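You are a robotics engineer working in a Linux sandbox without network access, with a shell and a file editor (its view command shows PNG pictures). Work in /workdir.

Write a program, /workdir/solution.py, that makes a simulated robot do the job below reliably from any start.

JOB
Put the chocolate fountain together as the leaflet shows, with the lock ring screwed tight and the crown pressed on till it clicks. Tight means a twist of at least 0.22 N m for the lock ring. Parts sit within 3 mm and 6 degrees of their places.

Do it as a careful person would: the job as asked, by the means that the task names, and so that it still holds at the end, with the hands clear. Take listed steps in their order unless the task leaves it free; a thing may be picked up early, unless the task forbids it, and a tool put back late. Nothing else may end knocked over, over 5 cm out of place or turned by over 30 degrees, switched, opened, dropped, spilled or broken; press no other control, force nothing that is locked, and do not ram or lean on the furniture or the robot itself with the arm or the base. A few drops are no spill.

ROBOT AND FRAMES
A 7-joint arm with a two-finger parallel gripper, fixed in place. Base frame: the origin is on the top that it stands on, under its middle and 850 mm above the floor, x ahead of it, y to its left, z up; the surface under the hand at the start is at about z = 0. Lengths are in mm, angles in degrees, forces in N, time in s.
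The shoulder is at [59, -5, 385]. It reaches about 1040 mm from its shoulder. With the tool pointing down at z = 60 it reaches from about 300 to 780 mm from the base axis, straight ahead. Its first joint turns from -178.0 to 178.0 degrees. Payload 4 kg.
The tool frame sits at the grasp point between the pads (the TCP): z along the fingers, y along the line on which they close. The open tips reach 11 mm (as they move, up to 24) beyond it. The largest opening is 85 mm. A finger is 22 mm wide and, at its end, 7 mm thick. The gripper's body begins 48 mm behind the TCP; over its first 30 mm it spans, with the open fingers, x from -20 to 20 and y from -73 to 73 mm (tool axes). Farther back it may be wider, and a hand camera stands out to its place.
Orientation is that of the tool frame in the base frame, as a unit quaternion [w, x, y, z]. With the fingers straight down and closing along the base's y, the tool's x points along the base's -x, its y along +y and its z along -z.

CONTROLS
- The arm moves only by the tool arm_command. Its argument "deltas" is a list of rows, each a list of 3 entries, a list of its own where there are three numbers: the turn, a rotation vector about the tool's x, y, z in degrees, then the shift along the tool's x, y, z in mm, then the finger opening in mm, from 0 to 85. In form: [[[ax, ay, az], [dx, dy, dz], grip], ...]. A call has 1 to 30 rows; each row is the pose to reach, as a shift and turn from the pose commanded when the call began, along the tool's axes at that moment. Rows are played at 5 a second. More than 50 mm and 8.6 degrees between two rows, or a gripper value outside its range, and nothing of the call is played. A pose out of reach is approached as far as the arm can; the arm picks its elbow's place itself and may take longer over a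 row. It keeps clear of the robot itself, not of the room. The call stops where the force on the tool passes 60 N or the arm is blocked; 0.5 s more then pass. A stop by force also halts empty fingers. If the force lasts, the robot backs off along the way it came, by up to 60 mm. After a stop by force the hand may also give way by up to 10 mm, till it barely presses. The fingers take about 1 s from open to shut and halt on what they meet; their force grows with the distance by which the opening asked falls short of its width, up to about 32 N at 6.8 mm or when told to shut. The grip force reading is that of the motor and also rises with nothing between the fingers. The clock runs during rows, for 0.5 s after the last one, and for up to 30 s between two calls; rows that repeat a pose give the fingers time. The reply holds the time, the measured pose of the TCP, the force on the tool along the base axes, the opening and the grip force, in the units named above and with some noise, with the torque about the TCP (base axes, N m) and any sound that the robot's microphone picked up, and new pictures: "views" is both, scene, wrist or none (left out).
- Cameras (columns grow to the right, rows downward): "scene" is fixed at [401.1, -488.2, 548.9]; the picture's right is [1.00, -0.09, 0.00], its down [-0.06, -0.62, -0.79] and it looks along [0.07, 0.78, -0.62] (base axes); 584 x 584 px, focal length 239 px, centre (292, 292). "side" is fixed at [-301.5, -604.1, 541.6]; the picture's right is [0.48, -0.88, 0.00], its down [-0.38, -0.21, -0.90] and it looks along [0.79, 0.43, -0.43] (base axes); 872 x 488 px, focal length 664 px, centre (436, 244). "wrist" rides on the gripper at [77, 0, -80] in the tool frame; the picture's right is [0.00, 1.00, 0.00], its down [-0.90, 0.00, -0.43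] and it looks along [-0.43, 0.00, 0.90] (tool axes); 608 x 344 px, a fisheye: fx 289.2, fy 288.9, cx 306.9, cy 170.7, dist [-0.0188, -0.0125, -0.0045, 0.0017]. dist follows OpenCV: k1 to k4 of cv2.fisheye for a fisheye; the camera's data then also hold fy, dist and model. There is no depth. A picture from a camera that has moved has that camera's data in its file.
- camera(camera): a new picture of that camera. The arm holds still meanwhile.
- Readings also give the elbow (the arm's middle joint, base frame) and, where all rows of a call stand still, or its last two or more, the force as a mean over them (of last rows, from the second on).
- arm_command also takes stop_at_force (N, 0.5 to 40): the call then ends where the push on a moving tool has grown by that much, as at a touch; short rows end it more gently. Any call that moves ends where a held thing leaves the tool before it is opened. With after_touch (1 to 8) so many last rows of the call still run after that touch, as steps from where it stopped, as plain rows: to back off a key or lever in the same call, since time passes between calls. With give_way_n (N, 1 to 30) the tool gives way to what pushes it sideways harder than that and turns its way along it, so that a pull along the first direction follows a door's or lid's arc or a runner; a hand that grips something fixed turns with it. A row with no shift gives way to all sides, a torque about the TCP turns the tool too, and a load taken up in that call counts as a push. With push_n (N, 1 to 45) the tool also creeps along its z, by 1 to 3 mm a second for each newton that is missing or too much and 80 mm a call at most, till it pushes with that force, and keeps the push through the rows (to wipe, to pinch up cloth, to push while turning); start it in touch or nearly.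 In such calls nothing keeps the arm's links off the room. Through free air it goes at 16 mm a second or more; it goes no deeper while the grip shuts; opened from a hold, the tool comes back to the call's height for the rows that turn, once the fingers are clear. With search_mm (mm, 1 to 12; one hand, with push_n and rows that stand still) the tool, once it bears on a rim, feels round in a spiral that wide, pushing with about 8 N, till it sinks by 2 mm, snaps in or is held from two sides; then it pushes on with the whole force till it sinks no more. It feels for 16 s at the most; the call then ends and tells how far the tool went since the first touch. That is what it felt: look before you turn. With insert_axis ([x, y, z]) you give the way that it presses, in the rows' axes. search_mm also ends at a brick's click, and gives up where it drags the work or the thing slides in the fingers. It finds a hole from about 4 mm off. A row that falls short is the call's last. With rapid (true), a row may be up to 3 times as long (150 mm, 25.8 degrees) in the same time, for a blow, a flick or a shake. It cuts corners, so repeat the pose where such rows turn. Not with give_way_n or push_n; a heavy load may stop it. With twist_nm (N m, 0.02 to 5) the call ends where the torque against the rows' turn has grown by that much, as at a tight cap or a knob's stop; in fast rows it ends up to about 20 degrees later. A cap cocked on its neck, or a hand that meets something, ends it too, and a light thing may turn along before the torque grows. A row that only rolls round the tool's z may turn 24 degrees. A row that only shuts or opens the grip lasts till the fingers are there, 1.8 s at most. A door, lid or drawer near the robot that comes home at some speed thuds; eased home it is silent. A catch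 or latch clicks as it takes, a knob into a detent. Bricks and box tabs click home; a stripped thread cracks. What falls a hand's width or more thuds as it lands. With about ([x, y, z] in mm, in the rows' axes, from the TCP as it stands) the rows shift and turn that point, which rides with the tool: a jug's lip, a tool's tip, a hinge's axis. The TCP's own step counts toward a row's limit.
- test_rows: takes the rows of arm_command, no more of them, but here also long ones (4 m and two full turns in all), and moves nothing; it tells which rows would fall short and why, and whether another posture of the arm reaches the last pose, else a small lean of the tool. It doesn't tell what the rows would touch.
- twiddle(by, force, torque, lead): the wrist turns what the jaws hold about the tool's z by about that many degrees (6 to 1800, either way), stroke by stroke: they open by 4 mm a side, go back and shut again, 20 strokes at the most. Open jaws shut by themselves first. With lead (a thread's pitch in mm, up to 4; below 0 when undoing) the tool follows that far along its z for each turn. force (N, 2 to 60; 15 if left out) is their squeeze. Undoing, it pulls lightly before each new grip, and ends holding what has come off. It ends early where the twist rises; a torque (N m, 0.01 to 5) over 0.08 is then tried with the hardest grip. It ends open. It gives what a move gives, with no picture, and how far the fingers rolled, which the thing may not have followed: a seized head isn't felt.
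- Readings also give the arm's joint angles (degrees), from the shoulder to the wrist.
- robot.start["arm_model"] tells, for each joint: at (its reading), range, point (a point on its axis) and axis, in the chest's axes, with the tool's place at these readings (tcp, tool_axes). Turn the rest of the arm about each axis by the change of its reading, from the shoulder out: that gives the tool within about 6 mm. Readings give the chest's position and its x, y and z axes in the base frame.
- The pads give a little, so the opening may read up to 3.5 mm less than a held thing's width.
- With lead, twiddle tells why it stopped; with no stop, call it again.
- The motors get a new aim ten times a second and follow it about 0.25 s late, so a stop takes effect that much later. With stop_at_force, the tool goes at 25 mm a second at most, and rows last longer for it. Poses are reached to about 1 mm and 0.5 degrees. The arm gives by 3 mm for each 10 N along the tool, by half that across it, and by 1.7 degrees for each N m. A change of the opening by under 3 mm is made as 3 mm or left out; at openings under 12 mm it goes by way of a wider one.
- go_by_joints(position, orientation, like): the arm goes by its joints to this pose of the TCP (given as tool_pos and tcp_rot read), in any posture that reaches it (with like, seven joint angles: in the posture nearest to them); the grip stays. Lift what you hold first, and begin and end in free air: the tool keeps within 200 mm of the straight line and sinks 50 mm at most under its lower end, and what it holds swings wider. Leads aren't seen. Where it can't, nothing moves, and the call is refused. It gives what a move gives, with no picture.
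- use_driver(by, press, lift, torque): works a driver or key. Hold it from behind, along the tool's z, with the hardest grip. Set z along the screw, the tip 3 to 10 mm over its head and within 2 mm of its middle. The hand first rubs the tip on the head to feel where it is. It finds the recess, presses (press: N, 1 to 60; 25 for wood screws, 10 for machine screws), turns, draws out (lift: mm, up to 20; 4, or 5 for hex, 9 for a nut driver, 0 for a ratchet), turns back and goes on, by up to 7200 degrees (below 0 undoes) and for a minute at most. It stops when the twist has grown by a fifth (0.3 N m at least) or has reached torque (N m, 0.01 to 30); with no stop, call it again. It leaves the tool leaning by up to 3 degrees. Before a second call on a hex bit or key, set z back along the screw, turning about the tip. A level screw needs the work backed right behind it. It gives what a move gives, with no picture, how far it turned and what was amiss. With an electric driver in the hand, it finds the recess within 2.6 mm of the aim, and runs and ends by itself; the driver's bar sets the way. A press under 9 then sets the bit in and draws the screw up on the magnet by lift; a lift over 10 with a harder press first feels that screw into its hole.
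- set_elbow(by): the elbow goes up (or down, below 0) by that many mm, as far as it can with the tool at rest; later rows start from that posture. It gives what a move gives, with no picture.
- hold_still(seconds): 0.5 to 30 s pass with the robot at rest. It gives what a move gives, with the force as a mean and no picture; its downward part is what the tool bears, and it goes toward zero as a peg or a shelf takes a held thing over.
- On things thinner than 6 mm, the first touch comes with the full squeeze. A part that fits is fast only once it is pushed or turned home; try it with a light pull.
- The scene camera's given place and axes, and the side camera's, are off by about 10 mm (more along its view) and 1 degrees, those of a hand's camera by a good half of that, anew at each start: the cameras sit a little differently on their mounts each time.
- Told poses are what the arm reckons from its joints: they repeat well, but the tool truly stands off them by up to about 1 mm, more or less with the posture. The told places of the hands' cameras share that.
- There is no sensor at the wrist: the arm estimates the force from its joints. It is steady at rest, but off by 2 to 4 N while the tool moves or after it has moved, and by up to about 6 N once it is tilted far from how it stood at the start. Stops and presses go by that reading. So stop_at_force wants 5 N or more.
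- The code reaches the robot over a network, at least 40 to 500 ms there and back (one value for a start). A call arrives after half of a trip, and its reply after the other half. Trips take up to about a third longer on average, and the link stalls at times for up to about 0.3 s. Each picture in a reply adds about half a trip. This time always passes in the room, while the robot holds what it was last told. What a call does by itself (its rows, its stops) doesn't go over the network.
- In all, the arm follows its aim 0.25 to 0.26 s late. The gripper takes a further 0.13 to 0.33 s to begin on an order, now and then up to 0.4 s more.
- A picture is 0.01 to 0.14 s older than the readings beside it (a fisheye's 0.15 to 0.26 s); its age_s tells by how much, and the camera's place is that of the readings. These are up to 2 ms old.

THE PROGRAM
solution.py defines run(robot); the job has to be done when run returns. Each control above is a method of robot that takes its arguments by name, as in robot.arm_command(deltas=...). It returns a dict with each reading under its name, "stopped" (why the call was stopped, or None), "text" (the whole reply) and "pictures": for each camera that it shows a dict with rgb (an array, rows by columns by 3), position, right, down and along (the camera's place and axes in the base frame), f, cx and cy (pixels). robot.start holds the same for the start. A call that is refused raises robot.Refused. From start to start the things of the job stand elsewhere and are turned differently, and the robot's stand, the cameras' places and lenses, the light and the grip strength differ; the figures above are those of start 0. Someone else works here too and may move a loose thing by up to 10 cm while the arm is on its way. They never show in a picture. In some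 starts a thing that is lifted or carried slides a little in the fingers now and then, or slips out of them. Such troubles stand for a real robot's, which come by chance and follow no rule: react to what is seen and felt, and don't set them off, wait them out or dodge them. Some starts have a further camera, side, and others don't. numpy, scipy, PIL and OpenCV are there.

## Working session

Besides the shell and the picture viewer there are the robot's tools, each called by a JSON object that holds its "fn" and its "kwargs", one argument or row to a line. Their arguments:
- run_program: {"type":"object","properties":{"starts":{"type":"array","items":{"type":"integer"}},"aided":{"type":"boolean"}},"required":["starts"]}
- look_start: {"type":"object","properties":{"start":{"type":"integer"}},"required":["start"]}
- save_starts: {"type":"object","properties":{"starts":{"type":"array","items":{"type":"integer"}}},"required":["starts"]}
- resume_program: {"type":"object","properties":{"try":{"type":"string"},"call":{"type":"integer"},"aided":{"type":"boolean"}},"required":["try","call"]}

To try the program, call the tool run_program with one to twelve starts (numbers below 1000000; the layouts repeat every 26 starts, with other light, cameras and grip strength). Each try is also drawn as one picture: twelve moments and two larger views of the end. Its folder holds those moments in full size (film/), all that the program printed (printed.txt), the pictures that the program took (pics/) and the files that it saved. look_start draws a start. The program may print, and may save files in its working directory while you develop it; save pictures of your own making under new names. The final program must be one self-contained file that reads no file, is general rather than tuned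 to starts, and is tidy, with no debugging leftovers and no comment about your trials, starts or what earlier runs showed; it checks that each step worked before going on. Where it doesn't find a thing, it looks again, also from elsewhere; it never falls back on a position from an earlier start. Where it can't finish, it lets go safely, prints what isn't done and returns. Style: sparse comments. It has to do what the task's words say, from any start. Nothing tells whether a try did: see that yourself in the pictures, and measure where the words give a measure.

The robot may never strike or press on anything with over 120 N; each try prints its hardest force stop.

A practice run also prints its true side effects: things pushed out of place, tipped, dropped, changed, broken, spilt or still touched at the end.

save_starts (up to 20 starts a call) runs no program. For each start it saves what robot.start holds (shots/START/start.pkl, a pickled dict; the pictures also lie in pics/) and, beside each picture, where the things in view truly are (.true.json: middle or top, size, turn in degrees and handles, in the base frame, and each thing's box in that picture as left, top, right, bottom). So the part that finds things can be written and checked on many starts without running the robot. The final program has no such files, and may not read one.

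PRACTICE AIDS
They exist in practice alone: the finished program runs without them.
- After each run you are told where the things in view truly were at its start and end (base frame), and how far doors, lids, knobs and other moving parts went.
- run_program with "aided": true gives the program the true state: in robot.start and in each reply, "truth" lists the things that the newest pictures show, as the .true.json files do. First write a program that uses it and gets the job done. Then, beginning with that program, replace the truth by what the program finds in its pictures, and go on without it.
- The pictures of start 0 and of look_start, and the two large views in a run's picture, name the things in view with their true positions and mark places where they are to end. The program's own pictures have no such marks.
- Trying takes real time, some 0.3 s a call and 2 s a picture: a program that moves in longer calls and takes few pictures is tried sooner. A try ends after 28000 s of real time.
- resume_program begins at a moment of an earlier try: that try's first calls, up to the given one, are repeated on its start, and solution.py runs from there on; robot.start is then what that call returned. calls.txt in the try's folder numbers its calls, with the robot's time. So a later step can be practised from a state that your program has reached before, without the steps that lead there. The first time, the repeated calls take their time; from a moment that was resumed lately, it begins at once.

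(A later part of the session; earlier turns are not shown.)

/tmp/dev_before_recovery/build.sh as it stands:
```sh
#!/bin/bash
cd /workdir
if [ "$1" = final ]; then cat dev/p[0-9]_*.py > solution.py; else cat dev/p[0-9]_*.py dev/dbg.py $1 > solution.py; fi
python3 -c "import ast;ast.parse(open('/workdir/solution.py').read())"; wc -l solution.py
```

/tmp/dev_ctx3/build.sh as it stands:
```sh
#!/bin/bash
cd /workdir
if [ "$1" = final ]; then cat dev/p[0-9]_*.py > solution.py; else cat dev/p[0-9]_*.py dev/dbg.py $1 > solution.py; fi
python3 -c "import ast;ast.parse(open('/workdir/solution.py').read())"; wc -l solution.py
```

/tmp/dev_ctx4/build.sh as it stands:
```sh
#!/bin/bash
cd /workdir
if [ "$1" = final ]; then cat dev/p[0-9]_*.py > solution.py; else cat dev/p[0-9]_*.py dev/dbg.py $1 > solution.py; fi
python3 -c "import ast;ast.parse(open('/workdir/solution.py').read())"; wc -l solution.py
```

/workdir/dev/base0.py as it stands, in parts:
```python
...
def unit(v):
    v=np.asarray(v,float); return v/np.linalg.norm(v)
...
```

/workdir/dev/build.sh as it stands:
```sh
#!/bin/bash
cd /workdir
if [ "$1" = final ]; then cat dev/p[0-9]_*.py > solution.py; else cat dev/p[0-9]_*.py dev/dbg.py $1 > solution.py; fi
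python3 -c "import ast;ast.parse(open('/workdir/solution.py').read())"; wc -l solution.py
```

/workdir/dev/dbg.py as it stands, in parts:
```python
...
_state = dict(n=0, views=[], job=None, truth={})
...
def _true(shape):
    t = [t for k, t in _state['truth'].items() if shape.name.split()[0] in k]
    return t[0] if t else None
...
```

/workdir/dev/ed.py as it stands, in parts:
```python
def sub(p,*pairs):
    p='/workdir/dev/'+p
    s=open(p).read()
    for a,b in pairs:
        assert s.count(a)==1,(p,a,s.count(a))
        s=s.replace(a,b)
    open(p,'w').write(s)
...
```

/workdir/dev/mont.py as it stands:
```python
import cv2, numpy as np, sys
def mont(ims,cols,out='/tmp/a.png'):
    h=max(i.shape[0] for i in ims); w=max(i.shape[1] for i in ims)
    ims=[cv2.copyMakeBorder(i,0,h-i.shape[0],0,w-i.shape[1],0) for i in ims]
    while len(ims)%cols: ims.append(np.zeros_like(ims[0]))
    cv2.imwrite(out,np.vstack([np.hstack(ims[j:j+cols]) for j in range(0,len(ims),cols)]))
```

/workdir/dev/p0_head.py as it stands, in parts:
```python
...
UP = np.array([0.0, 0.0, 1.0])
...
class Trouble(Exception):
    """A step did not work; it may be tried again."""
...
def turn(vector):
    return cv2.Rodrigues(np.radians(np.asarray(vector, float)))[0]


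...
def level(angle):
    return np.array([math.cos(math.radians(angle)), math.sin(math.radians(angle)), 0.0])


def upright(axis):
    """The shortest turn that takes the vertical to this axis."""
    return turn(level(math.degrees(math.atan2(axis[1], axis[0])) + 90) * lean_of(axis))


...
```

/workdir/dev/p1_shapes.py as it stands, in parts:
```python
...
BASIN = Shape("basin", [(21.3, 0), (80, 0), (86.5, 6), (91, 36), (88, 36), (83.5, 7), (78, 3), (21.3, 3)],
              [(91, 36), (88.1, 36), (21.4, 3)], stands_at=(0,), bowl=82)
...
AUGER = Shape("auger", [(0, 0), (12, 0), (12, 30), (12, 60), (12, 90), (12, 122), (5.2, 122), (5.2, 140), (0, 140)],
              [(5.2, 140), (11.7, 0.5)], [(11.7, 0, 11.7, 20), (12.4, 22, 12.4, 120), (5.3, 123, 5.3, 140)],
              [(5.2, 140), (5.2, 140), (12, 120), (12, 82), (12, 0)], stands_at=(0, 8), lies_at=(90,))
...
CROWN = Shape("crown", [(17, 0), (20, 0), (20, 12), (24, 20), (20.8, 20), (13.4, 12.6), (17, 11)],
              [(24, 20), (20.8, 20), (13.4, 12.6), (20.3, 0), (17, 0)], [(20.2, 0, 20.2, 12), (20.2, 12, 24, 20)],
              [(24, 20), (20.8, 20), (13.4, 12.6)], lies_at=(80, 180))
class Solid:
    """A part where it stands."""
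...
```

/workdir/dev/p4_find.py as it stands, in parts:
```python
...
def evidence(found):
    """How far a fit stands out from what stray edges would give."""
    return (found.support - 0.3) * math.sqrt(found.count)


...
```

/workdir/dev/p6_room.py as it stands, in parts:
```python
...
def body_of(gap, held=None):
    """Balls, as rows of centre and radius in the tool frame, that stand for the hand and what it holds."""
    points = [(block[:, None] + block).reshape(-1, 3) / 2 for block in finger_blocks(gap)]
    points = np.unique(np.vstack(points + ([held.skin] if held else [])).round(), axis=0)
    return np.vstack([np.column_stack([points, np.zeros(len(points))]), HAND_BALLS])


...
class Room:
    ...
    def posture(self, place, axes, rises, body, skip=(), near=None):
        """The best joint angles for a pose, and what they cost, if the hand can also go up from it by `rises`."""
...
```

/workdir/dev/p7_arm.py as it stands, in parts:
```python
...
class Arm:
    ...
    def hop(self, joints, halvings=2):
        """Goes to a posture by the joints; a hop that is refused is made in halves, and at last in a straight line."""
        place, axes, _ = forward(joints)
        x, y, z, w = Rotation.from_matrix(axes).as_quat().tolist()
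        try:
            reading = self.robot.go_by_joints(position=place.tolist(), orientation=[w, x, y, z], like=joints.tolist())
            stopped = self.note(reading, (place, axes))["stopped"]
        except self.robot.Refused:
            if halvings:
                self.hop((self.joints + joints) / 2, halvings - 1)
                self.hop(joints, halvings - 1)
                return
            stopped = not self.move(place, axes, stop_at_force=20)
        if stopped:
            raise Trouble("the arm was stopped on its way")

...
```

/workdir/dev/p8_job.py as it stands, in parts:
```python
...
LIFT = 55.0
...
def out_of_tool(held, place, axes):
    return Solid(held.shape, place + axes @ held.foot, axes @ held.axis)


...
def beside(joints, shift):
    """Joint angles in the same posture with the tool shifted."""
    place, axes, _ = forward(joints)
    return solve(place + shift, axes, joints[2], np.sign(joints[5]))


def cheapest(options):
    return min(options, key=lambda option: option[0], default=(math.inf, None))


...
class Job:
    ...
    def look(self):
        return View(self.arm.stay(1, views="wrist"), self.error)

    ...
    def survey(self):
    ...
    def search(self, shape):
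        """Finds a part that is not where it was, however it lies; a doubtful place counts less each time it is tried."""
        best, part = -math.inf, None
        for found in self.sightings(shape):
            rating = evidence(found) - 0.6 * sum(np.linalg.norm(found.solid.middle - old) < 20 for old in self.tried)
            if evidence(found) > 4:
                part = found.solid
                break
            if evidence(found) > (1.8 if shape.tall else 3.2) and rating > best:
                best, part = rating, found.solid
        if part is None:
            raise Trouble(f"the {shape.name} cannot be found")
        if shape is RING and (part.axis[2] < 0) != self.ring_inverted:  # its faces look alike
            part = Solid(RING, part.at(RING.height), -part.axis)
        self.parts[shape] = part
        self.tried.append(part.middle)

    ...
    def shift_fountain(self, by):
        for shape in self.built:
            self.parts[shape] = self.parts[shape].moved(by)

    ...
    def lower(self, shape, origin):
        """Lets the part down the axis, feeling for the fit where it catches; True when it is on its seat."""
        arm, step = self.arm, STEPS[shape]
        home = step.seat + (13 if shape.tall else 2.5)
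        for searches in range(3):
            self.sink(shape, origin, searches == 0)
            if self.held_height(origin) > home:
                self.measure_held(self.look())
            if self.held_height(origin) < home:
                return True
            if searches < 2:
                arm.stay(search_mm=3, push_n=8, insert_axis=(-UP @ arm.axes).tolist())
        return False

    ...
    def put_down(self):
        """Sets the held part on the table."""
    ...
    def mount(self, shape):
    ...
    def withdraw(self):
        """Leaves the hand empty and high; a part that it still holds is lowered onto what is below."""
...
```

```bash
cd /workdir; ls -la runs/037_start8 runs/037_start8/pics 2>/dev/null | head -20; cat dev/lib.py | head -50; cat /tmp/evid.py | head -40
```

```text
runs/037_start8:
total 1276
drwxr-xr-x   2 agent agent    4096 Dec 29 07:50 .
drwxr-xr-x 100 agent agent    4096 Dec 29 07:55 ..
-rw-r--r--   1 agent agent    7714 Jan  1  1970 calls.txt
-rw-r--r--   1 agent agent 1160116 Jan  1  1970 film.png
-rw-r--r--   1 agent agent   39185 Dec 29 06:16 printed.txt
-rw-r--r--   1 agent agent   84885 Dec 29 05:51 solution.py
import sys, glob, pickle, time, os
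sys.path.insert(0,'/workdir/dev')
from mont import mont
for _f in sorted(glob.glob('/workdir/dev/p[0-9]*_*.py')):
    exec(compile(open(_f).read(),_f,'exec'))
np.set_printoptions(suppress=True,precision=2,linewidth=170)
def ld(f): return pickle.load(open(f,'rb'))
def overlay(view,solids,sc=3,pad=14,others=(),size=None,dots=True):
    P=[]
    for s in solids:
        pts,_=seen_outline(view,s,[o for o in list(solids)+list(others) if o is not s]); P.append(view.project(s.world(pts)))
    P=np.vstack(P)
    if len(P)==0: return np.zeros((50,50,3),np.uint8)
    lo=np.maximum(P.min(0)-pad,0).astype(int); hi=np.minimum(P.max(0)+pad,[607,343]).astype(int)
    if size: sc=size/max(hi-lo)
    im=(255*(view.rgb[lo[1]:hi[1],lo[0]:hi[0],::-1]/255.)**0.75).astype(np.uint8)
    im=cv2.resize(im,None,fx=sc,fy=sc,interpolation=cv2.INTER_CUBIC)
    if dots:
        for p in P: cv2.circle(im,tuple(np.round(((p-lo+0.5)*sc-0.5)*8).astype(int)),8,(0,0,255),-1,cv2.LINE_AA,3)
    return im
SH={'fountain base':BASE,'fountain basin':BASIN,'lock ring':RING,'fountain auger':AUGER,'fountain column':COLUMN,'large fountain tier':LARGE,'medium fountain tier':MEDIUM,'small fountain tier':SMALL,'fountain crown':CROWN}
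def true_solids(s):
    T={}
    for f in glob.glob(f'/workdir/shots/{s%26}/pics/*.true.json'):
        import json
        J=json.load(open(f)); J=J if isinstance(J,list) else J.get('things',J)
        for t in J: T[t['name']]=t
    return solids_of(T.values())
def solids_of(T):
    out={}
    for t in T:
        if t['name'] in SH:
            sh=SH[t['name']]; c=np.array(t['centre'],float)
            if sh is BASE: c[:2]+=4*level(t['yaw']+90)[:2]
            out[sh]=Solid(sh,[c[0],c[1],t['foot_top_z'][0] if t['tilt']==0 else c[2]-sh.height/2])
    return out
def rzmap(pairs,rs,zs,others=()):
    """pairs: (view, solid); support of each circle, visibility from the solid"""
    a=np.linspace(0,2*np.pi,72,endpoint=False); e=np.stack([np.cos(a),np.sin(a),0*a],-1)
    S=np.zeros((len(zs),len(rs)))
    for v,s in pairs:
        g=np.log(v.colour.mean(2)+25); gx=cv2.Sobel(g,cv2.CV_32F,1,0,ksize=3)/8; gy=cv2.Sobel(g,cv2.CV_32F,0,1,ksize=3)/8
        for i,z in enumerate(zs):
            uv=v.project(s.world(rs[:,None,None]*e+UP*z)); t=unit(np.roll(uv,-1,1)-np.roll(uv,1,1))
            A=v.sample(gx,uv,cv2.INTER_CUBIC); B=v.sample(gy,uv,cv2.INTER_CUBIC); gn=A*t[...,1]-B*t[...,0]; gt=A*t[...,0]+B*t[...,1]
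            S[i]+=(np.sqrt(np.maximum(gn**2-2*gt**2,0)+1e-4)**0.5*v.shows(uv)).mean(1)
    return S/len(pairs)
def rzshow(S,rs,zs,sh,sc=8,n=10):
    from scipy.ndimage import maximum_filter
    d=rs[1]-rs[0]; m=(S==maximum_filter(S,size=(int(3/d)|1,int(1.5/d)|1))); I=np.argwhere(m); I=I[np.argsort(-S[m])][:n]
import re,glob,sys,numpy as np,collections
T=collections.defaultdict(list);F=collections.defaultdict(list)
for f in sorted(sum([glob.glob(f'/workdir/runs/{p}_start*/printed.txt') for p in sys.argv[1:]],[])):
    sh=None
    for l in open(f):
        if l.startswith('> search'): sh=l[9:].strip()
        if 'locate =' in l and 'TRUE' in l:
            t=np.array(eval(re.search(r'TRUE (\[.*?\])',l).group(1)))
            for e,s,p,lean in re.findall(r'(\d+\.\d)/(\d\.\d+) \[(.*?)\] lean (\d+)',l):
                p=np.array(p.split(),float)
                (T if np.linalg.norm(p-t)<15 else F)[sh].append(float(e))
for k in T: print(k,'true',sorted(T[k])[:14],'false',sorted(F[k])[::-1][:8])
```

```bash
cd /workdir; cat > /tmp/evid2.py <<'E'
import re,glob,sys,numpy as np,collections
T=collections.defaultdict(list);F=collections.defaultdict(list)
for f in sorted(glob.glob('/workdir/runs/0[23]*_start*/printed.txt')):
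    sh=None
    for l in open(f):
        if l.startswith('> search'): sh=l[9:].strip()
        if 'locate =' in l and 'TRUE' in l:
            t=np.array(eval(re.search(r'TRUE (\[.*?\])',l).group(1)))
            for e,s,p,lean in re.findall(r'(\d+\.\d)/(\d\.\d+) \[(.*?)\] lean (\d+)',l):
                p=np.array(p.split(),float); flat=(int(lean)<4 or int(lean)>176) and p[2]<80
                (T if np.linalg.norm(p-t)<15 else F)[sh,flat].append(float(e))
for k in sorted(set(T)|set(F)): print(k,len(T[k]),'true',sorted(T[k])[:12],len(F[k]),'false',sorted(F[k])[::-1][:8])
E
python3 /tmp/evid2.py; find runs -name views.pkl | head -30
```

```text
('auger', False) 2 true [3.2, 3.4] 2 false [3.1, 1.9]
('basin', np.True_) 2 true [9.4, 10.0] 0 false []
('column', False) 24 true [2.3, 2.3, 2.3, 2.3, 2.4, 2.4, 2.5, 2.6, 2.6, 2.7, 2.8, 2.9] 7 false [1.5, 1.2, 1.1, 1.1, 1.1, 1.1, 1.1]
('column', np.True_) 2 true [8.3, 8.8] 0 false []
('crown', False) 25 true [5.1, 5.2, 5.2, 5.3, 5.3, 5.3, 5.4, 5.5, 5.5, 5.5, 5.6, 5.6] 445 false [3.7, 3.5, 3.4, 3.4, 3.4, 3.3, 3.3, 3.3]
('crown', np.True_) 87 true [3.7, 3.7, 4.2, 4.3, 4.3, 4.3, 4.5, 4.5, 4.8, 5.0, 5.0, 5.0] 3 false [1.9, 1.5, 1.5]
('large tier', np.True_) 40 true [8.4, 8.5, 8.6, 9.1, 9.8, 10.2, 10.5, 10.5, 10.8, 10.8, 11.0, 11.2] 2 false [11.4, 11.4]
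('lock ring', False) 15 true [3.8, 4.4, 4.5, 4.6, 4.6, 4.8, 5.0, 5.3, 5.3, 5.5, 5.6, 9.4] 139 false [10.0, 9.9, 9.8, 9.8, 9.7, 9.7, 9.7, 9.6]
('lock ring', np.True_) 59 true [2.6, 3.1, 3.3, 3.4, 3.9, 4.1, 4.2, 4.2, 4.3, 4.4, 4.5, 4.5] 7 false [7.4, 6.8, 5.6, 4.4, 4.2, 3.6, 1.3]
('medium tier', np.True_) 28 true [7.9, 8.3, 8.8, 8.8, 9.4, 9.4, 9.6, 9.6, 9.8, 9.8, 10.0, 10.0] 4 false [13.1, 12.4, 11.8, 11.6]
('small tier', False) 3 true [4.6, 7.5, 9.5] 5 false [7.4, 2.7, 1.8, 1.2, 1.0]
('small tier', np.True_) 37 true [2.3, 2.8, 4.2, 5.1, 5.4, 5.4, 5.4, 5.5, 5.5, 5.5, 6.2, 6.3] 11 false [9.0, 8.6, 8.6, 8.5, 8.2, 8.2, 7.8, 7.0]
runs/024_start5/views.pkl
runs/026_start3/views.pkl
runs/024_start10/views.pkl
runs/023_start20/views.pkl
runs/024_start4/views.pkl
runs/024_start8/views.pkl
runs/024_start12/views.pkl
runs/023_start21/views.pkl
runs/022_start7/views.pkl
runs/023_start16/views.pkl
runs/024_start9/views.pkl
runs/024_start3/views.pkl
runs/022_start13/views.pkl
runs/023_start17/views.pkl
runs/024_start7/views.pkl
runs/023_start24/views.pkl
runs/024_start1/views.pkl
runs/024_start6/views.pkl
runs/022_start2/views.pkl
runs/023_start22/views.pkl
runs/020_start2/views.pkl
runs/020_start0/views.pkl
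runs/023_start19/views.pkl
runs/024_start2/views.pkl
runs/023_start27/views.pkl
runs/023_start18/views.pkl
runs/023_start15/views.pkl
runs/023_start23/views.pkl
runs/024_start0/views.pkl
runs/022_start0/views.pkl
```

```bash
cd /workdir; cat > /tmp/evid3.py <<'E'
import re,glob,sys,numpy as np,collections
for f in sorted(glob.glob('/workdir/runs/0[23]*_start*/printed.txt')):
    sh=None; out=[]
    for l in open(f):
        if l.startswith('> search'): sh=l[9:].strip()
        if 'locate =' in l and 'TRUE' in l:
            t=np.array(eval(re.search(r'TRUE (\[.*?\])',l).group(1)))
            for i,(e,s,p,lean) in enumerate(re.findall(r'(\d+\.\d)/(\d\.\d+) \[(.*?)\] lean (\d+)',l)):
                p=np.array(p.split(),float); flat=(int(lean)<4 or int(lean)>176) and p[2]<80
                if np.linalg.norm(p-t)>=15 and float(e)>(2.0 if flat else 3.8): out.append(f"{sh} {e} {p} l{lean} T{t}")
                if np.linalg.norm(p-t)<15 and float(e)<3.3 and sh not in('column',): out.append(f"WEAK {sh} {e} {p} l{lean}")
    if out: print(f.split('/')[-2], len(out), out[:2])
E
python3 /tmp/evid3.py
```

```text
025_start2 1 ['WEAK auger 3.2 [601.4  28.8 106.3] l90']
029_start10 6 ['small tier 7.8 [843.3  52.8  14.8] l179 T[804.   1.  35.]', 'small tier 8.6 [843.1  52.7  15.1] l180 T[804.   1.  35.]']
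029_start12 2 ['small tier 8.5 [327.2  48.9  15.8] l180 T[310.  74.  37.]', 'small tier 8.2 [327.   49.1  15.8] l180 T[310.  74.  37.]']
029_start4 4 ['medium tier 13.1 [ 230.7 -137.8   15.4] l180 T[ 238. -119.   44.]', 'medium tier 12.4 [ 230.8 -137.9   15.6] l180 T[ 238. -119.   44.]']
029_start7 2 ['large tier 11.4 [ 241.3 -205.2   16. ] l180 T[ 235. -217.   28.]', 'large tier 11.4 [ 241.2 -205.1   16.1] l180 T[ 235. -217.   28.]']
036_start11 1 ['WEAK small tier 2.8 [ 601.  -159.8   14.5] l180']
036_start2 3 ['WEAK small tier 2.3 [495.7  14.9  15.5] l0', 'lock ring 4.4 [ 532.  -102.6    7.8] l0 T[552. -78. 148.]']
036_start5 16 ['small tier 7.0 [ 480.1 -127.8   15.2] l1 T[ 506. -120.  148.]', 'small tier 7.4 [ 480.5 -127.5   15.6] l5 T[ 506. -120.  148.]']
037_start8 2 ['WEAK lock ring 3.1 [ 235.1 -222.9    7.3] l0', 'WEAK lock ring 2.6 [ 235.2 -222.9    6.7] l0']
```

```bash
cd /workdir; grep -l "find_fountain" runs/*/printed.txt; for f in runs/0[12]*_start*/printed.txt; do grep -H "together" $f | awk '{for(i=1;i<=NF;i++) if($i=="sup" && $(i+1)<0.36) print}' | head -2; done | cut -c1-200 | head -20; echo; grep -h "TROUBLE" runs/02[2-4]_start*/printed.txt | sort | uniq -c | sort -rn; cat dev/ed.py; cat /tmp/ev2.py
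```

```text
runs/023_start20/printed.txt:     together v36 base [ 384.4 -198.5    0.4] moved [-0.8 -6.   0. ] sup 0.33
runs/024_start1/printed.txt:     together v33 base [ 439.8 -226.5   -0.4] moved [-2.1 -5.  -0. ] sup 0.00 n 14
runs/024_start9/printed.txt:     together v26 base [ 438.2 -179.5    0. ] moved [-3.4  1.4  0.1] sup 0.09 n 48
runs/024_start9/printed.txt:     together v27 base [ 441.  -181.9   -0.1] moved [-0.7 -1.   0. ] sup 0.07 n 85

     14 !! TROUBLE dropped on purpose
      5 !! TROUBLE the arm was stopped on its way
      4 !! TROUBLE the crown is not where it was
      2 !! TROUBLE stuck
      1 !! TROUBLE the lock ring is not between the fingers
      1 !! TROUBLE the large tier is not between the fingers
      1 !! TROUBLE the fountain is not where it was
      1 !! TROUBLE the fingers met something at the large tier
      1 !! TROUBLE the crown is not on
      1 !! TROUBLE the crown is not between the fingers
      1 !! TROUBLE the basin is not where it was
      1 !! TROUBLE the basin is not between the fingers
      1 !! TROUBLE the basin does not go on
      1 !! TROUBLE the auger is not in the hand
def sub(p,*pairs):
    p='/workdir/dev/'+p
    s=open(p).read()
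    for a,b in pairs:
        assert s.count(a)==1,(p,a,s.count(a))
        s=s.replace(a,b)
    open(p,'w').write(s)
def between(p,a,b,new):
    p='/workdir/dev/'+p
    s=open(p).read(); i=s.index(a); k=s.index(b,i) if b else len(s)
    open(p,'w').write(s[:i]+new+s[k:])
import sys,re
for d in sys.argv[1:]:
    print('==',d); last=None; out=[]; lt=''
    for l in open(d+'/printed.txt'):
        l=re.sub(r'\s+',' ',l).replace('[ ','[').strip()
        if l.startswith('locate ='):
            m=re.search(r'v\S+ (\S+?)/\S+ (\[.*?\]) lean (\d+)',l); t=re.search(r'TRUE (.*?) rel',l)
            lt=f"   see {m[1]+' '+m[2]+' '+m[3] if m else '-'} T {t[1].replace('.0','') if t else ''}"; continue
        if 'no clear way' in l and l.startswith('!!'): continue
        if l.startswith('> take') and lt: out.append(lt); lt=''
        if 'left the tool' in l: out.append('SLIP '+l[:60])
        if re.match(r'(PLAN|RECOVERED|DROPPED|!!|Stopped|The fountain|cpu|Traceback|\w*Error|> put_down|> tip_|> find_f|find_fountain =)',l):
            if lt: out.append(lt); lt=''
            out.append(l.replace('!! TROUBLE','!!')[:130])
        if 'turning True' in l: out.append(' grip '+re.search(r'pad.*? x',l)[0][:-2])
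    print('\n'.join(out))
```

```bash
cd /workdir; grep -n -B12 -A8 "fountain is not where" runs/024_start9/printed.txt | cut -c1-220; echo; grep -l -E "fountain (is not|cannot)" runs/*/printed.txt; ls -d runs/*start9
```

```text
runs/023_start20/printed.txt
runs/019_start9
runs/024_start9
runs/025_start9
```

```bash
cd /workdir; grep -n -B10 -A6 "fountain is not where" runs/023_start20/printed.txt | cut -c1-220; echo; grep -n -B8 -A8 "together v26" runs/024_start9/printed.txt | cut -c1-220; grep -h "truth.*base\|survey =" runs/024_start9/printed.txt | head -3 | cut -c1-300
```

```text
262-   #190 go_by 0  t458.4 p[59.5, -175.4, 385.1] F[1.2, -1.7, -3.7] gap 30.7 q3 0.0 H[-52.3  -0.9  43.2] tilt 0 
263-   #191 go_by 0  t460.5 p[153.1, -177.2, 384.5] F[1.2, -0.7, -3.4] gap 30.7 q3 0.0 H[-52.5  -0.7  43.5] tilt 1 
264-   #192 go_by 0  t462.3 p[246.6, -179.4, 384.3] F[0.2, 0.2, -2.2] gap 30.7 q3 0.0 H[-52.2  -0.5  43.5] tilt 1 
265-   #193 go_by 0  t463.9 p[339.4, -181.0, 384.1] F[1.4, 0.8, -4.1] gap 30.7 q3 0.0 H[-51.8  -0.3  43.7] tilt 1 
266-   #194 go_by 0  t465.3 p[385.9, -182.3, 385.1] F[-2.2, 0.5, -3.8] gap 30.7 q3 0.0 H[-52.   -0.7  43.2] tilt 1 
267-   #195 go_by 0  t466.4 p[386.4, -182.9, 369.9] F[-1.0, 1.9, -3.3] gap 30.7 q3 0.1 H[-51.6  -0.2  43.5] tilt 1 
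268-   #196 arm_c 1 {'views': 'wrist'} t467.4 p[386.4, -182.9, 370.1] F[-0.9, 2.0, -3.3] gap 30.7 q3 0.1 H[-51.8  -0.2  43.6] tilt 1 
269-     truth [('fountain column', [386.0, -192.0, 303.0], 1, [231.0, 376.0])]
270-     held v36 column foot [ 385.  -193.2  230.7] tilt [0.3 0.1] moved [ 0.1 -0.   0.1] sup 0.63 n 240
271-     together v36 base [ 384.4 -198.5    0.4] moved [-0.8 -6.   0. ] sup 0.33
272:!! TROUBLE the fountain is not where it was
273:the fountain is not where it was
274-> recover column
275-!! TROUBLE stuck
276-e "solution.py", line 1036, in aim
277-    self.measure_fountain(view, [part])
278-    ~~~~~~~~~~~~~~~~~~~~~^^^^^^^^^^^^^^
279-  File "solution.py", line 1026, in measure_fountain
280:    raise Trouble("the fountain is not where it was")
281:<run_path>.Trouble: the fountain is not where it was
282-
283-During handling of the above exception, another exception occurred:
284-
285-Traceback (most recent call last):
286-  File "solution.py", line 1274, in run
287-    try: _run0(_Spy(robot))

131-   #106 go_by 0  t213.2 p[351.3, -439.0, 93.8] F[-0.4, 2.4, -3.2] gap 3.3 q3 -0.1 H[  3.8 -85.6  30.4] tilt 7 
132-   #107 go_by 0  t214.2 p[351.5, -441.4, 79.0] F[0.4, -3.4, 5.0] gap 3.7 q3 -0.8 H[  3.8 -86.2  26.2] tilt 9 
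133-   #108 go_by 0  t215.7 p[351.8, -441.1, 138.7] F[0.1, 1.3, -2.5] gap 3.3 q3 -0.9 H[  4.2 -85.2  30.3] tilt 8 
134-   #109 go_by 0  t217.3 p[434.0, -315.0, 163.4] F[2.0, 0.1, -1.8] gap 3.3 q3 0.4 H[  4.3 -85.1  31.3] tilt 8 
135-   #110 go_by 0  t218.5 p[464.3, -267.2, 171.7] F[1.1, -0.1, -3.1] gap 3.3 q3 0.2 H[  3.7 -84.6  30.7] tilt 7 
136-   #111 arm_c 1 {'views': 'wrist'} t219.4 p[464.3, -267.4, 171.5] F[1.3, -0.1, -3.2] gap 3.3 q3 0.2 H[  3.7 -84.9  30.5] tilt 7 
137-     truth [('fountain basin', [445.0, -181.0, 154.0], 7, [120.0, 187.0])]
138-     held v26 basin foot [ 447.7 -181.1  135.7] tilt [-7.  -2.2] moved [ 6.4 -0.  -0.1] sup 0.47 n 192
139:     together v26 base [ 438.2 -179.5    0. ] moved [-3.4  1.4  0.1] sup 0.09 n 48
140-   #112 arm_c 3  t222.8 p[462.6, -266.4, 148.6] F[1.6, 0.5, -1.4] gap 3.3 q3 3.7 H[  3.7 -85.6  30.6] tilt 0 
141-   #113 arm_c 1 {'views': 'wrist'} t223.7 p[462.6, -266.2, 148.7] F[1.7, 0.4, -0.8] gap 3.3 q3 3.7 H[  4.5 -85.1  30.6] tilt 0 
142-     truth [('fountain basin', [442.0, -180.0, 130.0], 0, [111.0, 148.0])]
143-     held v27 basin foot [ 442.  -181.   111.7] tilt [-0.   0.1] moved [ 0.1  0.3 -0. ] sup 0.47 n 189
144-     together v27 base [ 441.  -181.9   -0.1] moved [-0.7 -1.   0. ] sup 0.07 n 85
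145-   #114 arm_c 1  t226.8 p[462.6, -266.2, 148.7] F[1.8, 0.4, -1.0] gap 3.3 q3 3.7 H[  4.5 -85.1  30.6] tilt 0 
146-> lower basin
147-   #115 arm_c 2 {'stop_at_force': 6} t227.9 p[461.9, -265.6, 140.8] F[2.0, 2.1, -2.0] gap 3.3 q3 3.6 H[  4.2 -84.5  30.9] tilt 0 
   survey = [1.51, 0.13, -2.58, 0.22, 0.72, 0.62] base [ 441.6 -180.9   -0.1]; lock ring [ 583.6 -123.     0.3]; large tier [ 612.8 -233.8    0.2]; medium tier [ 743.2 -238.8    0.6]; auger [ 100.1 -263.3    7.9]; basin [ 234.3 -214.2   -0.1]; crown [ 765.8 -123.5    0.7]; small tier [748.3 -16.8   
```

```bash
cd /workdir; cat dev/drop.py dev/sched.py; echo; cat dev/topple.py; python3 /tmp/ev2.py runs/025_start2 runs/025_start9 | head -70
```

```text
# ---- practice harness: lets parts go on purpose, to try out the recovery
import random as _rnd
_R = _rnd.SystemRandom()
_order = list(STEPS)
_plan = {}
def _schedule(first_weights, later=1.0, crossing=0.75):
    first = _R.choices(range(8), first_weights)[0]
    for k, sh in enumerate(_order):
        if k == first or (k > first and _R.random() < later):
            _plan[sh] = ('r', _R.uniform(18, 125 + 45 * (sh is BASIN))) if _R.random() < crossing else ('z', _R.uniform(0.3, 1.0) * STEPS[sh].over)
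    print('PLAN', [(s.name, k, round(v)) for s, (k, v) in _plan.items()])
_follow0 = Arm.follow
def _follow(self, way):
    j = _state['job']
    if j.held and j.held.shape in _plan and len(way) > 1:
        sh = j.held.shape; kind, value = _plan[sh]
        fine = np.vstack([np.linspace(a, b, 4, endpoint=False) for a, b in zip(way, way[1:])] + [way[-1:]])
        feet = np.array([out_of_tool(j.held, *forward(q)[:2]).foot for q in fine])
        hit = np.linalg.norm((feet - j.parts[BASE].foot)[:, :2], axis=1) < value if kind == 'r' else feet[:, 2] > value
        if hit.any():
            k = int(hit.argmax()); k0 = max(0, k - 8); del _plan[sh]
            _follow0(self, fine[:k0 + 1])
            ahead = unit(feet[min(k + 1, len(feet) - 1)] - feet[max(k0 - 1, 0)])
            rows = [[[0, 0, 0], (ahead @ self.axes * 13 * n).tolist(), self.grip if n < 1 else min(85, self.gap + 7)] for n in (1, 2, 3, 4)]
            self.grip = rows[-1][2]
            self.note(self.robot.arm_command(deltas=rows)); self.stay(5)
            print('DROPPED', sh.name, kind, round(value), 'rel', feet[k] - j.parts[BASE].foot)
            raise Trouble('dropped on purpose')
    _follow0(self, way)
Arm.follow = _follow
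_schedule([0.3, 1, 2.5, 1.5, 1, 1, 1, 1], 0.45, 0.6)



# ---- practice harness: lays parts down the wrong way up on purpose
import random as _rnd
_R = _rnd.SystemRandom()
_topple = {sh for sh in STEPS if sh is not BASIN and _R.random() < 0.75}
print('PLAN', [s.name for s in _topple])
_put0, _rest0 = Job.put_on, Job.plan_rest
def _rest(self, held, opening, near):
    body = body_of(opening, held)
    spots = [home for shape, home in self.homes.items() if shape is held.shape or shape in self.built]
    for lean in (90,) if held.shape.tall else (112, 104, 96, 88, 80):
        options = []
        for spot, heading in product(spots, range(0, 360, 30)):
            axes = turn(UP * heading) @ upright(turn(unit(np.cross(held.axis, [1e-6, 0, -1])) * lean) @ held.axis).T
            part = out_of_tool(held, np.zeros(3), axes)
            cost, q = self.room.posture([*(spot - part.middle)[:2], 4 - part.bottom], axes, (LIFT, 2 * LIFT), body, (held.shape,), near)
            options.append((cost + _R.uniform(0, 30), q))
        cost, joints = cheapest(options)
        if joints is not None: print('DROPPED laid', held.shape.name, lean); return cost, beside(joints, UP * LIFT)
    return math.inf, None
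def _put(self, shape):
    if shape not in _topple: return _put0(self, shape)
    _topple.remove(shape); Job.plan_rest = _rest; tip = Job.tip_over; Job.tip_over = lambda *a: None
    try: self.put_down()
    except Trouble: return _put0(self, shape)
    finally: Job.plan_rest = _rest0; Job.tip_over = tip
    self.parts[shape] = Solid(shape, self.last_seen - UP * shape.height / 2)
    raise Trouble('laid down on purpose')
Job.put_on = _put
== runs/025_start2
PLAN [('auger', 'r', 47), ('small tier', 'r', 58)]
DROPPED auger r 47 rel [43.6 12.2 134.8]
!! dropped on purpose
   see 3.4 [601.6 28.9 106.4] 89 T [601, 28, 106] tilt 90
DROPPED small tier r 58 rel [-53.1 9.6 246.2]
!! dropped on purpose
   see 8.6 [410.6 49.9 15.7] 180 T [410, 50, 17] tilt 176
 grip pad [0. -34.2 4.6] z [0. 7.1 7.1]
> put_down
   see 7.9 [472. -60.4 16.3] 179 T [472, -61, 16] tilt 180
 grip pad [0. 34.2 4.6] z [0. -7.1 7.1]
> put_down
   see 10.4 [409.1 138.1 15.9] 1 T [409, 138, 16] tilt 0
SLIP #585 arm_c 3 t1190.4 p[614.1, 20.1, 285.9] F[0.2, 0.2, -0.4]
The fountain is put together.
cpu 90 views 104
== runs/025_start9
PLAN [('column', 'r', 87), ('large tier', 'z', 147), ('medium tier', 'z', 77), ('small tier', 'z', 177)]
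!! the basin is not where it was
   see 10.0 [285.9 -249.4 17.4] 0 T [286, -248, 18] tilt 0
DROPPED column r 87 rel [-83. 2.4 213. ]
!! dropped on purpose
   see 2.5 [149.9 -106.3 22.4] 95 T [149, -105, 22] tilt 95
!! the column cannot be reached
   see 2.8 [150. -106.4 22.3] 95 T [149, -105, 22] tilt 95
!! the column cannot be reached
   see 2.7 [150. -106.3 22.4] 95 T [149, -105, 22] tilt 95
!! the column cannot be reached
   see 2.9 [150. -106.2 22.3] 95 T [149, -105, 22] tilt 95
!! the column cannot be reached
   see 2.4 [149.9 -106.3 22.3] 95 T [149, -105, 22] tilt 95
!! the column cannot be found
Stopped, as the column cannot be found. Not done: put on the column, put on the large tier, put on the medium tier, put on the sma
cpu 338 views 126
```

```bash
cd /workdir; python3 - <<'E'
exec(open('/workdir/dev/ed.py').read())
sub('p8_job.py',("""            rating = evidence(found) - 0.6 * sum(np.linalg.norm(found.solid.middle - old) < 20 for old in self.tried)
            if evidence(found) > 4:
                part = found.solid
                break
            if evidence(found) > (1.8 if shape.tall else 3.2) and rating > best:
                best, part = rating, found.solid
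""","""            if evidence(found) > 4:
                part = found.solid
                break
            flat = abs(found.solid.axis[2]) > 0.99 and found.solid.bottom < 5
            margin = evidence(found) - (1.8 if shape.tall else 2.2 if flat else 3.2)
            rating = margin - 0.6 * sum(np.linalg.norm(found.solid.middle - old) < 20 for old in self.tried)
            if margin > 0 and rating > best:
                best, part = rating, found.solid
"""))
sub('p7_arm.py',("""raise Trouble("the arm was stopped on its way")""","""raise Trouble(f"the arm was stopped ({self.reading['stopped'] or 'it falls short'})")"""))
E
cat > dev/quick2.py <<'E'


# ---- practice harness: wrong belief about the base; auger and crown laid down on purpose
import random as _rnd
_R = _rnd.SystemRandom()
class _Done(Exception): pass
_topple = {AUGER, CROWN}
_put0, _rest0, _search1 = Job.put_on, Job.plan_rest, Job.search
def _rest(self, held, opening, near):
    body = body_of(opening, held)
    spots = [home for shape, home in self.homes.items() if shape is held.shape or shape in self.built]
    for lean in (90,) if held.shape.tall else (96, 88, 80):
        options = []
        for spot, heading in product(spots, range(0, 360, 30)):
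            axes = turn(UP * heading) @ upright(turn(unit(np.cross(held.axis, [1e-6, 0, -1])) * lean) @ held.axis).T
            part = out_of_tool(held, np.zeros(3), axes)
            cost, q = self.room.posture([*(spot - part.middle)[:2], 4 - part.bottom], axes, (LIFT, 2 * LIFT), body, (held.shape,), near)
            options.append((cost + _R.uniform(0, 30), q))
        cost, joints = cheapest(options)
        if joints is not None: print('DROPPED laid', held.shape.name, lean); return cost, beside(joints, UP * LIFT)
    return math.inf, None
def _put(self, shape):
    if shape not in _topple:
        if shape is CROWN:
            self.look(); print('RECOVERED crown', _true(shape) and _true(shape)['tilt']); self.put_down(); raise _Done()
        return _put0(self, shape)
    _topple.remove(shape); Job.plan_rest = _rest
    try: self.put_down()
    except Trouble: return _put(self, shape)
    finally: Job.plan_rest = _rest0
    self.parts[shape] = Solid(shape, self.last_seen - UP * shape.height / 2)
    raise Trouble('laid down on purpose')
def _search(self, shape):
    _state['searches'] = _state.get('searches', 0) + 1
    if _state['searches'] > 7 or len(_state['views']) > 110: raise RuntimeError('enough')
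    return _search1(self, shape)
Job.put_on, Job.search = _put, _search
def _run0(robot):
    job = Job(robot); job.survey()
    off = level(_R.uniform(0, 360)) * _R.uniform(25, 95); print('PLAN base belief off by', off)
    take = Job.take
    def _take(self, shape):
        take(self, shape); Job.take = take; self.shift_fountain(off)
    Job.take = _take
    job.mount(BASIN); print('RECOVERED basin')
    try: job.mount(AUGER); print('RECOVERED auger')
    except Trouble as t: print('Stopped', t)
    try: job.mount(CROWN)
    except _Done: pass
    except Trouble as t: print('Stopped', t)
    job.withdraw()
E
dev/build.sh dev/quick2.py
```

```text
1727 solution.py
```

{"fn": "run_program", "kwargs": {
  "starts": [14,23,17],
  "aided": true
}}

```text
start 14: the program ran to its end; ended at 399 s after 191 calls; force stops 0; side effects: none; picture: runs/040_start14/film.png
truly, at the start (base frame, mm): fountain base middle [440.0, -210.0, 48.0], turned -5.0 degrees; fountain basin middle [240.0, -219.0, 18.0], turned -4.0 degrees; fountain auger middle [100.0, -263.0, 78.0], turned 0.0 degrees; fountain column middle [100.0, -173.0, 80.0], turned 0.0 degrees; large fountain tier middle [600.0, -219.0, 18.0], turned 0.0 degrees; medium fountain tier middle [800.0, -265.0, 17.0], turned 111.0 degrees; small fountain tier middle [752.0, -129.0, 16.0], turned 81.0 degrees; lock ring middle [566.0, -69.0, 9.0], turned -91.0 degrees; fountain crown middle [771.0, -36.0, 10.0], turned 119.0 degrees; fountain leaflet middle [421.0, 102.0, 133.0], turned 8.0 degrees
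truly, at the end (base frame, mm): fountain base middle [440.0, -210.0, 48.0], turned -5.0 degrees; fountain basin middle [440.0, -206.0, 88.0], turned -6.0 degrees; fountain auger middle [440.0, -206.0, 148.0], turned 100.0 degrees; fountain column middle [100.0, -173.0, 80.0], turned 0.0 degrees; large fountain tier middle [600.0, -219.0, 18.0], turned 0.0 degrees; medium fountain tier middle [800.0, -265.0, 17.0], turned 111.0 degrees; small fountain tier middle [752.0, -129.0, 16.0], turned 81.0 degrees; lock ring middle [566.0, -69.0, 9.0], turned -91.0 degrees; fountain crown middle [770.0, -35.0, 10.0], turned 130.0 degrees; fountain leaflet middle [421.0, 102.0, 133.0], turned 8.0 degrees

start 23: the program ran to its end; ended at 539 s after 243 calls; force stops 0; side effects: none; picture: runs/040_start23/film.png
truly, at the start (base frame, mm): fountain base middle [557.0, 193.0, 48.0], turned 99.0 degrees; fountain basin middle [759.0, 192.0, 18.0], turned 175.0 degrees; fountain auger middle [900.0, 263.0, 78.0], turned -180.0 degrees; fountain column middle [900.0, 173.0, 80.0], turned -180.0 degrees; large fountain tier middle [380.0, 229.0, 18.0], turned -179.0 degrees; medium fountain tier middle [233.0, 283.0, 17.0], turned 162.0 degrees; small fountain tier middle [397.0, 64.0, 15.0], turned -61.0 degrees; lock ring middle [605.0, 57.0, 7.0], turned 70.0 degrees; fountain crown middle [369.0, -74.0, 10.0], turned 156.0 degrees; fountain leaflet middle [681.0, -111.0, 133.0], turned 176.0 degrees
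truly, at the end (base frame, mm): fountain base middle [557.0, 193.0, 48.0], turned 99.0 degrees; fountain basin middle [553.0, 193.0, 88.0], turned 155.0 degrees; fountain auger middle [553.0, 193.0, 148.0], turned 175.0 degrees; fountain column middle [900.0, 173.0, 80.0], turned -180.0 degrees; large fountain tier middle [380.0, 229.0, 18.0], turned -179.0 degrees; medium fountain tier middle [233.0, 283.0, 17.0], turned 162.0 degrees; small fountain tier middle [397.0, 64.0, 15.0], turned -61.0 degrees; lock ring middle [605.0, 57.0, 7.0], turned 70.0 degrees; fountain crown middle [759.0, 194.0, 10.0], turned 6.0 degrees; cake pillar middle [973.0, 213.0, 70.0], turned -180.0 degrees; cake pillar middle [1025.0, 213.0, 70.0], turned 180.0 degrees; yellow sugar rose middle [994.0, 273.0, 30.0], turned 180.0 degrees; fountain leaflet middle [681.0, -111.0, 133.0], turned 176.0 degrees; star topper middle [1086.0, 212.0, 54.0], turned -180.0 degrees; yellow sugar rose middle [1056.0, 273.0, 30.0], turned 180.0 degrees

start 17: the program ran to its end; ended at 465 s after 197 calls; force stops 0; side effects: none; picture: runs/040_start17/film.png
truly, at the start (base frame, mm): fountain base middle [442.0, -203.0, 48.0], turned 4.0 degrees; fountain basin middle [246.0, -173.0, 18.0], turned -7.0 degrees; fountain auger middle [100.0, -263.0, 78.0], turned 0.0 degrees; fountain column middle [100.0, -173.0, 80.0], turned 0.0 degrees; large fountain tier middle [612.0, -233.0, 18.0], turned 0.0 degrees; medium fountain tier middle [771.0, -252.0, 17.0], turned -107.0 degrees; small fountain tier middle [686.0, -127.0, 16.0], turned 5.0 degrees; lock ring middle [518.0, -65.0, 8.0], turned 109.0 degrees; fountain crown middle [764.0, 29.0, 10.0], turned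 -94.0 degrees; fountain leaflet middle [427.0, 98.0, 133.0], turned 4.0 degrees
truly, at the end (base frame, mm): fountain base middle [442.0, -203.0, 48.0], turned 4.0 degrees; fountain basin middle [442.0, -199.0, 88.0], turned -25.0 degrees; fountain auger middle [442.0, -199.0, 148.0], turned 99.0 degrees; fountain column middle [100.0, -173.0, 80.0], turned 0.0 degrees; large fountain tier middle [612.0, -233.0, 18.0], turned 0.0 degrees; medium fountain tier middle [771.0, -252.0, 17.0], turned -107.0 degrees; small fountain tier middle [686.0, -127.0, 16.0], turned 5.0 degrees; lock ring middle [518.0, -65.0, 8.0], turned 109.0 degrees; fountain crown middle [764.0, 28.0, 10.0], turned -105.0 degrees; fountain leaflet middle [427.0, 98.0, 133.0], turned 4.0 degrees
```

```bash
cd /workdir; dev/build.sh final; python3 /tmp/ev2.py runs/040_*
```

```text
1550 solution.py
== runs/040_start14
PLAN base belief off by [9.1 77.9 0. ]
find_fountain = [439.8 -205.6 0.1] TRUE {'name': 'fountain base', 'centre': [440.0, -210.0, 48.0], 'size': [146.0, 154.0, 95.0], '
RECOVERED basin
> put_down
RECOVERED auger
> put_down
RECOVERED crown 1
> put_down
> put_down
   see 7.0 [769.9 -33.9 10.4] 0 T [770, -34, 10] tilt 0
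RECOVERED crown 0
> put_down
Traceback (most recent call last):
cpu 60 views 42
== runs/040_start17
PLAN base belief off by [61.2 25.4 0. ]
find_fountain = [441.8 -198.2 -0.4] TRUE {'name': 'fountain base', 'centre': [442.0, -203.0, 48.0], 'size': [146.0, 154.0, 95.0], 
RECOVERED basin
> put_down
RECOVERED auger
> put_down
RECOVERED crown 0
> put_down
> put_down
   see 6.2 [765.2 29.4 10.6] 5 T [764, 29, 10] tilt 0
RECOVERED crown 0
> put_down
Traceback (most recent call last):
cpu 54 views 43
== runs/040_start23
PLAN base belief off by [52.9 -31.4 0. ]
find_fountain = [553. 193.1 0.3] TRUE {'name': 'fountain base', 'centre': [557.0, 193.0, 48.0], 'size': [146.0, 154.0, 95.0], 'yaw
RECOVERED basin
> put_down
DROPPED laid auger 90
!! laid down on purpose
   see 4.3 [758.1 194.6 12.2] 90 T [759, 193, 12] tilt 90
RECOVERED auger
> put_down
RECOVERED crown 0
> put_down
> put_down
   see 6.4 [756.6 194.1 11.1] 0 T [757, 193, 10] tilt 0
RECOVERED crown 0
> put_down
Traceback (most recent call last):
cpu 102 views 52
```

```bash
cd /workdir; dev/build.sh final; diff solution.py dev/final_v1.py.keep; cp solution.py dev/final_v2.py.keep
```

```text
1550 solution.py
901c901
<             raise Trouble(f"the arm was stopped ({self.reading['stopped'] or 'it falls short'})")
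---
>             raise Trouble("the arm was stopped on its way")
1138a1139
>             rating = evidence(found) - 0.6 * sum(np.linalg.norm(found.solid.middle - old) < 20 for old in self.tried)
1142,1145c1143
<             flat = abs(found.solid.axis[2]) > 0.99 and found.solid.bottom < 5
<             margin = evidence(found) - (1.8 if shape.tall else 2.2 if flat else 3.2)
<             rating = margin - 0.6 * sum(np.linalg.norm(found.solid.middle - old) < 20 for old in self.tried)
<             if margin > 0 and rating > best:
---
>             if evidence(found) > (1.8 if shape.tall else 3.2) and rating > best:
```

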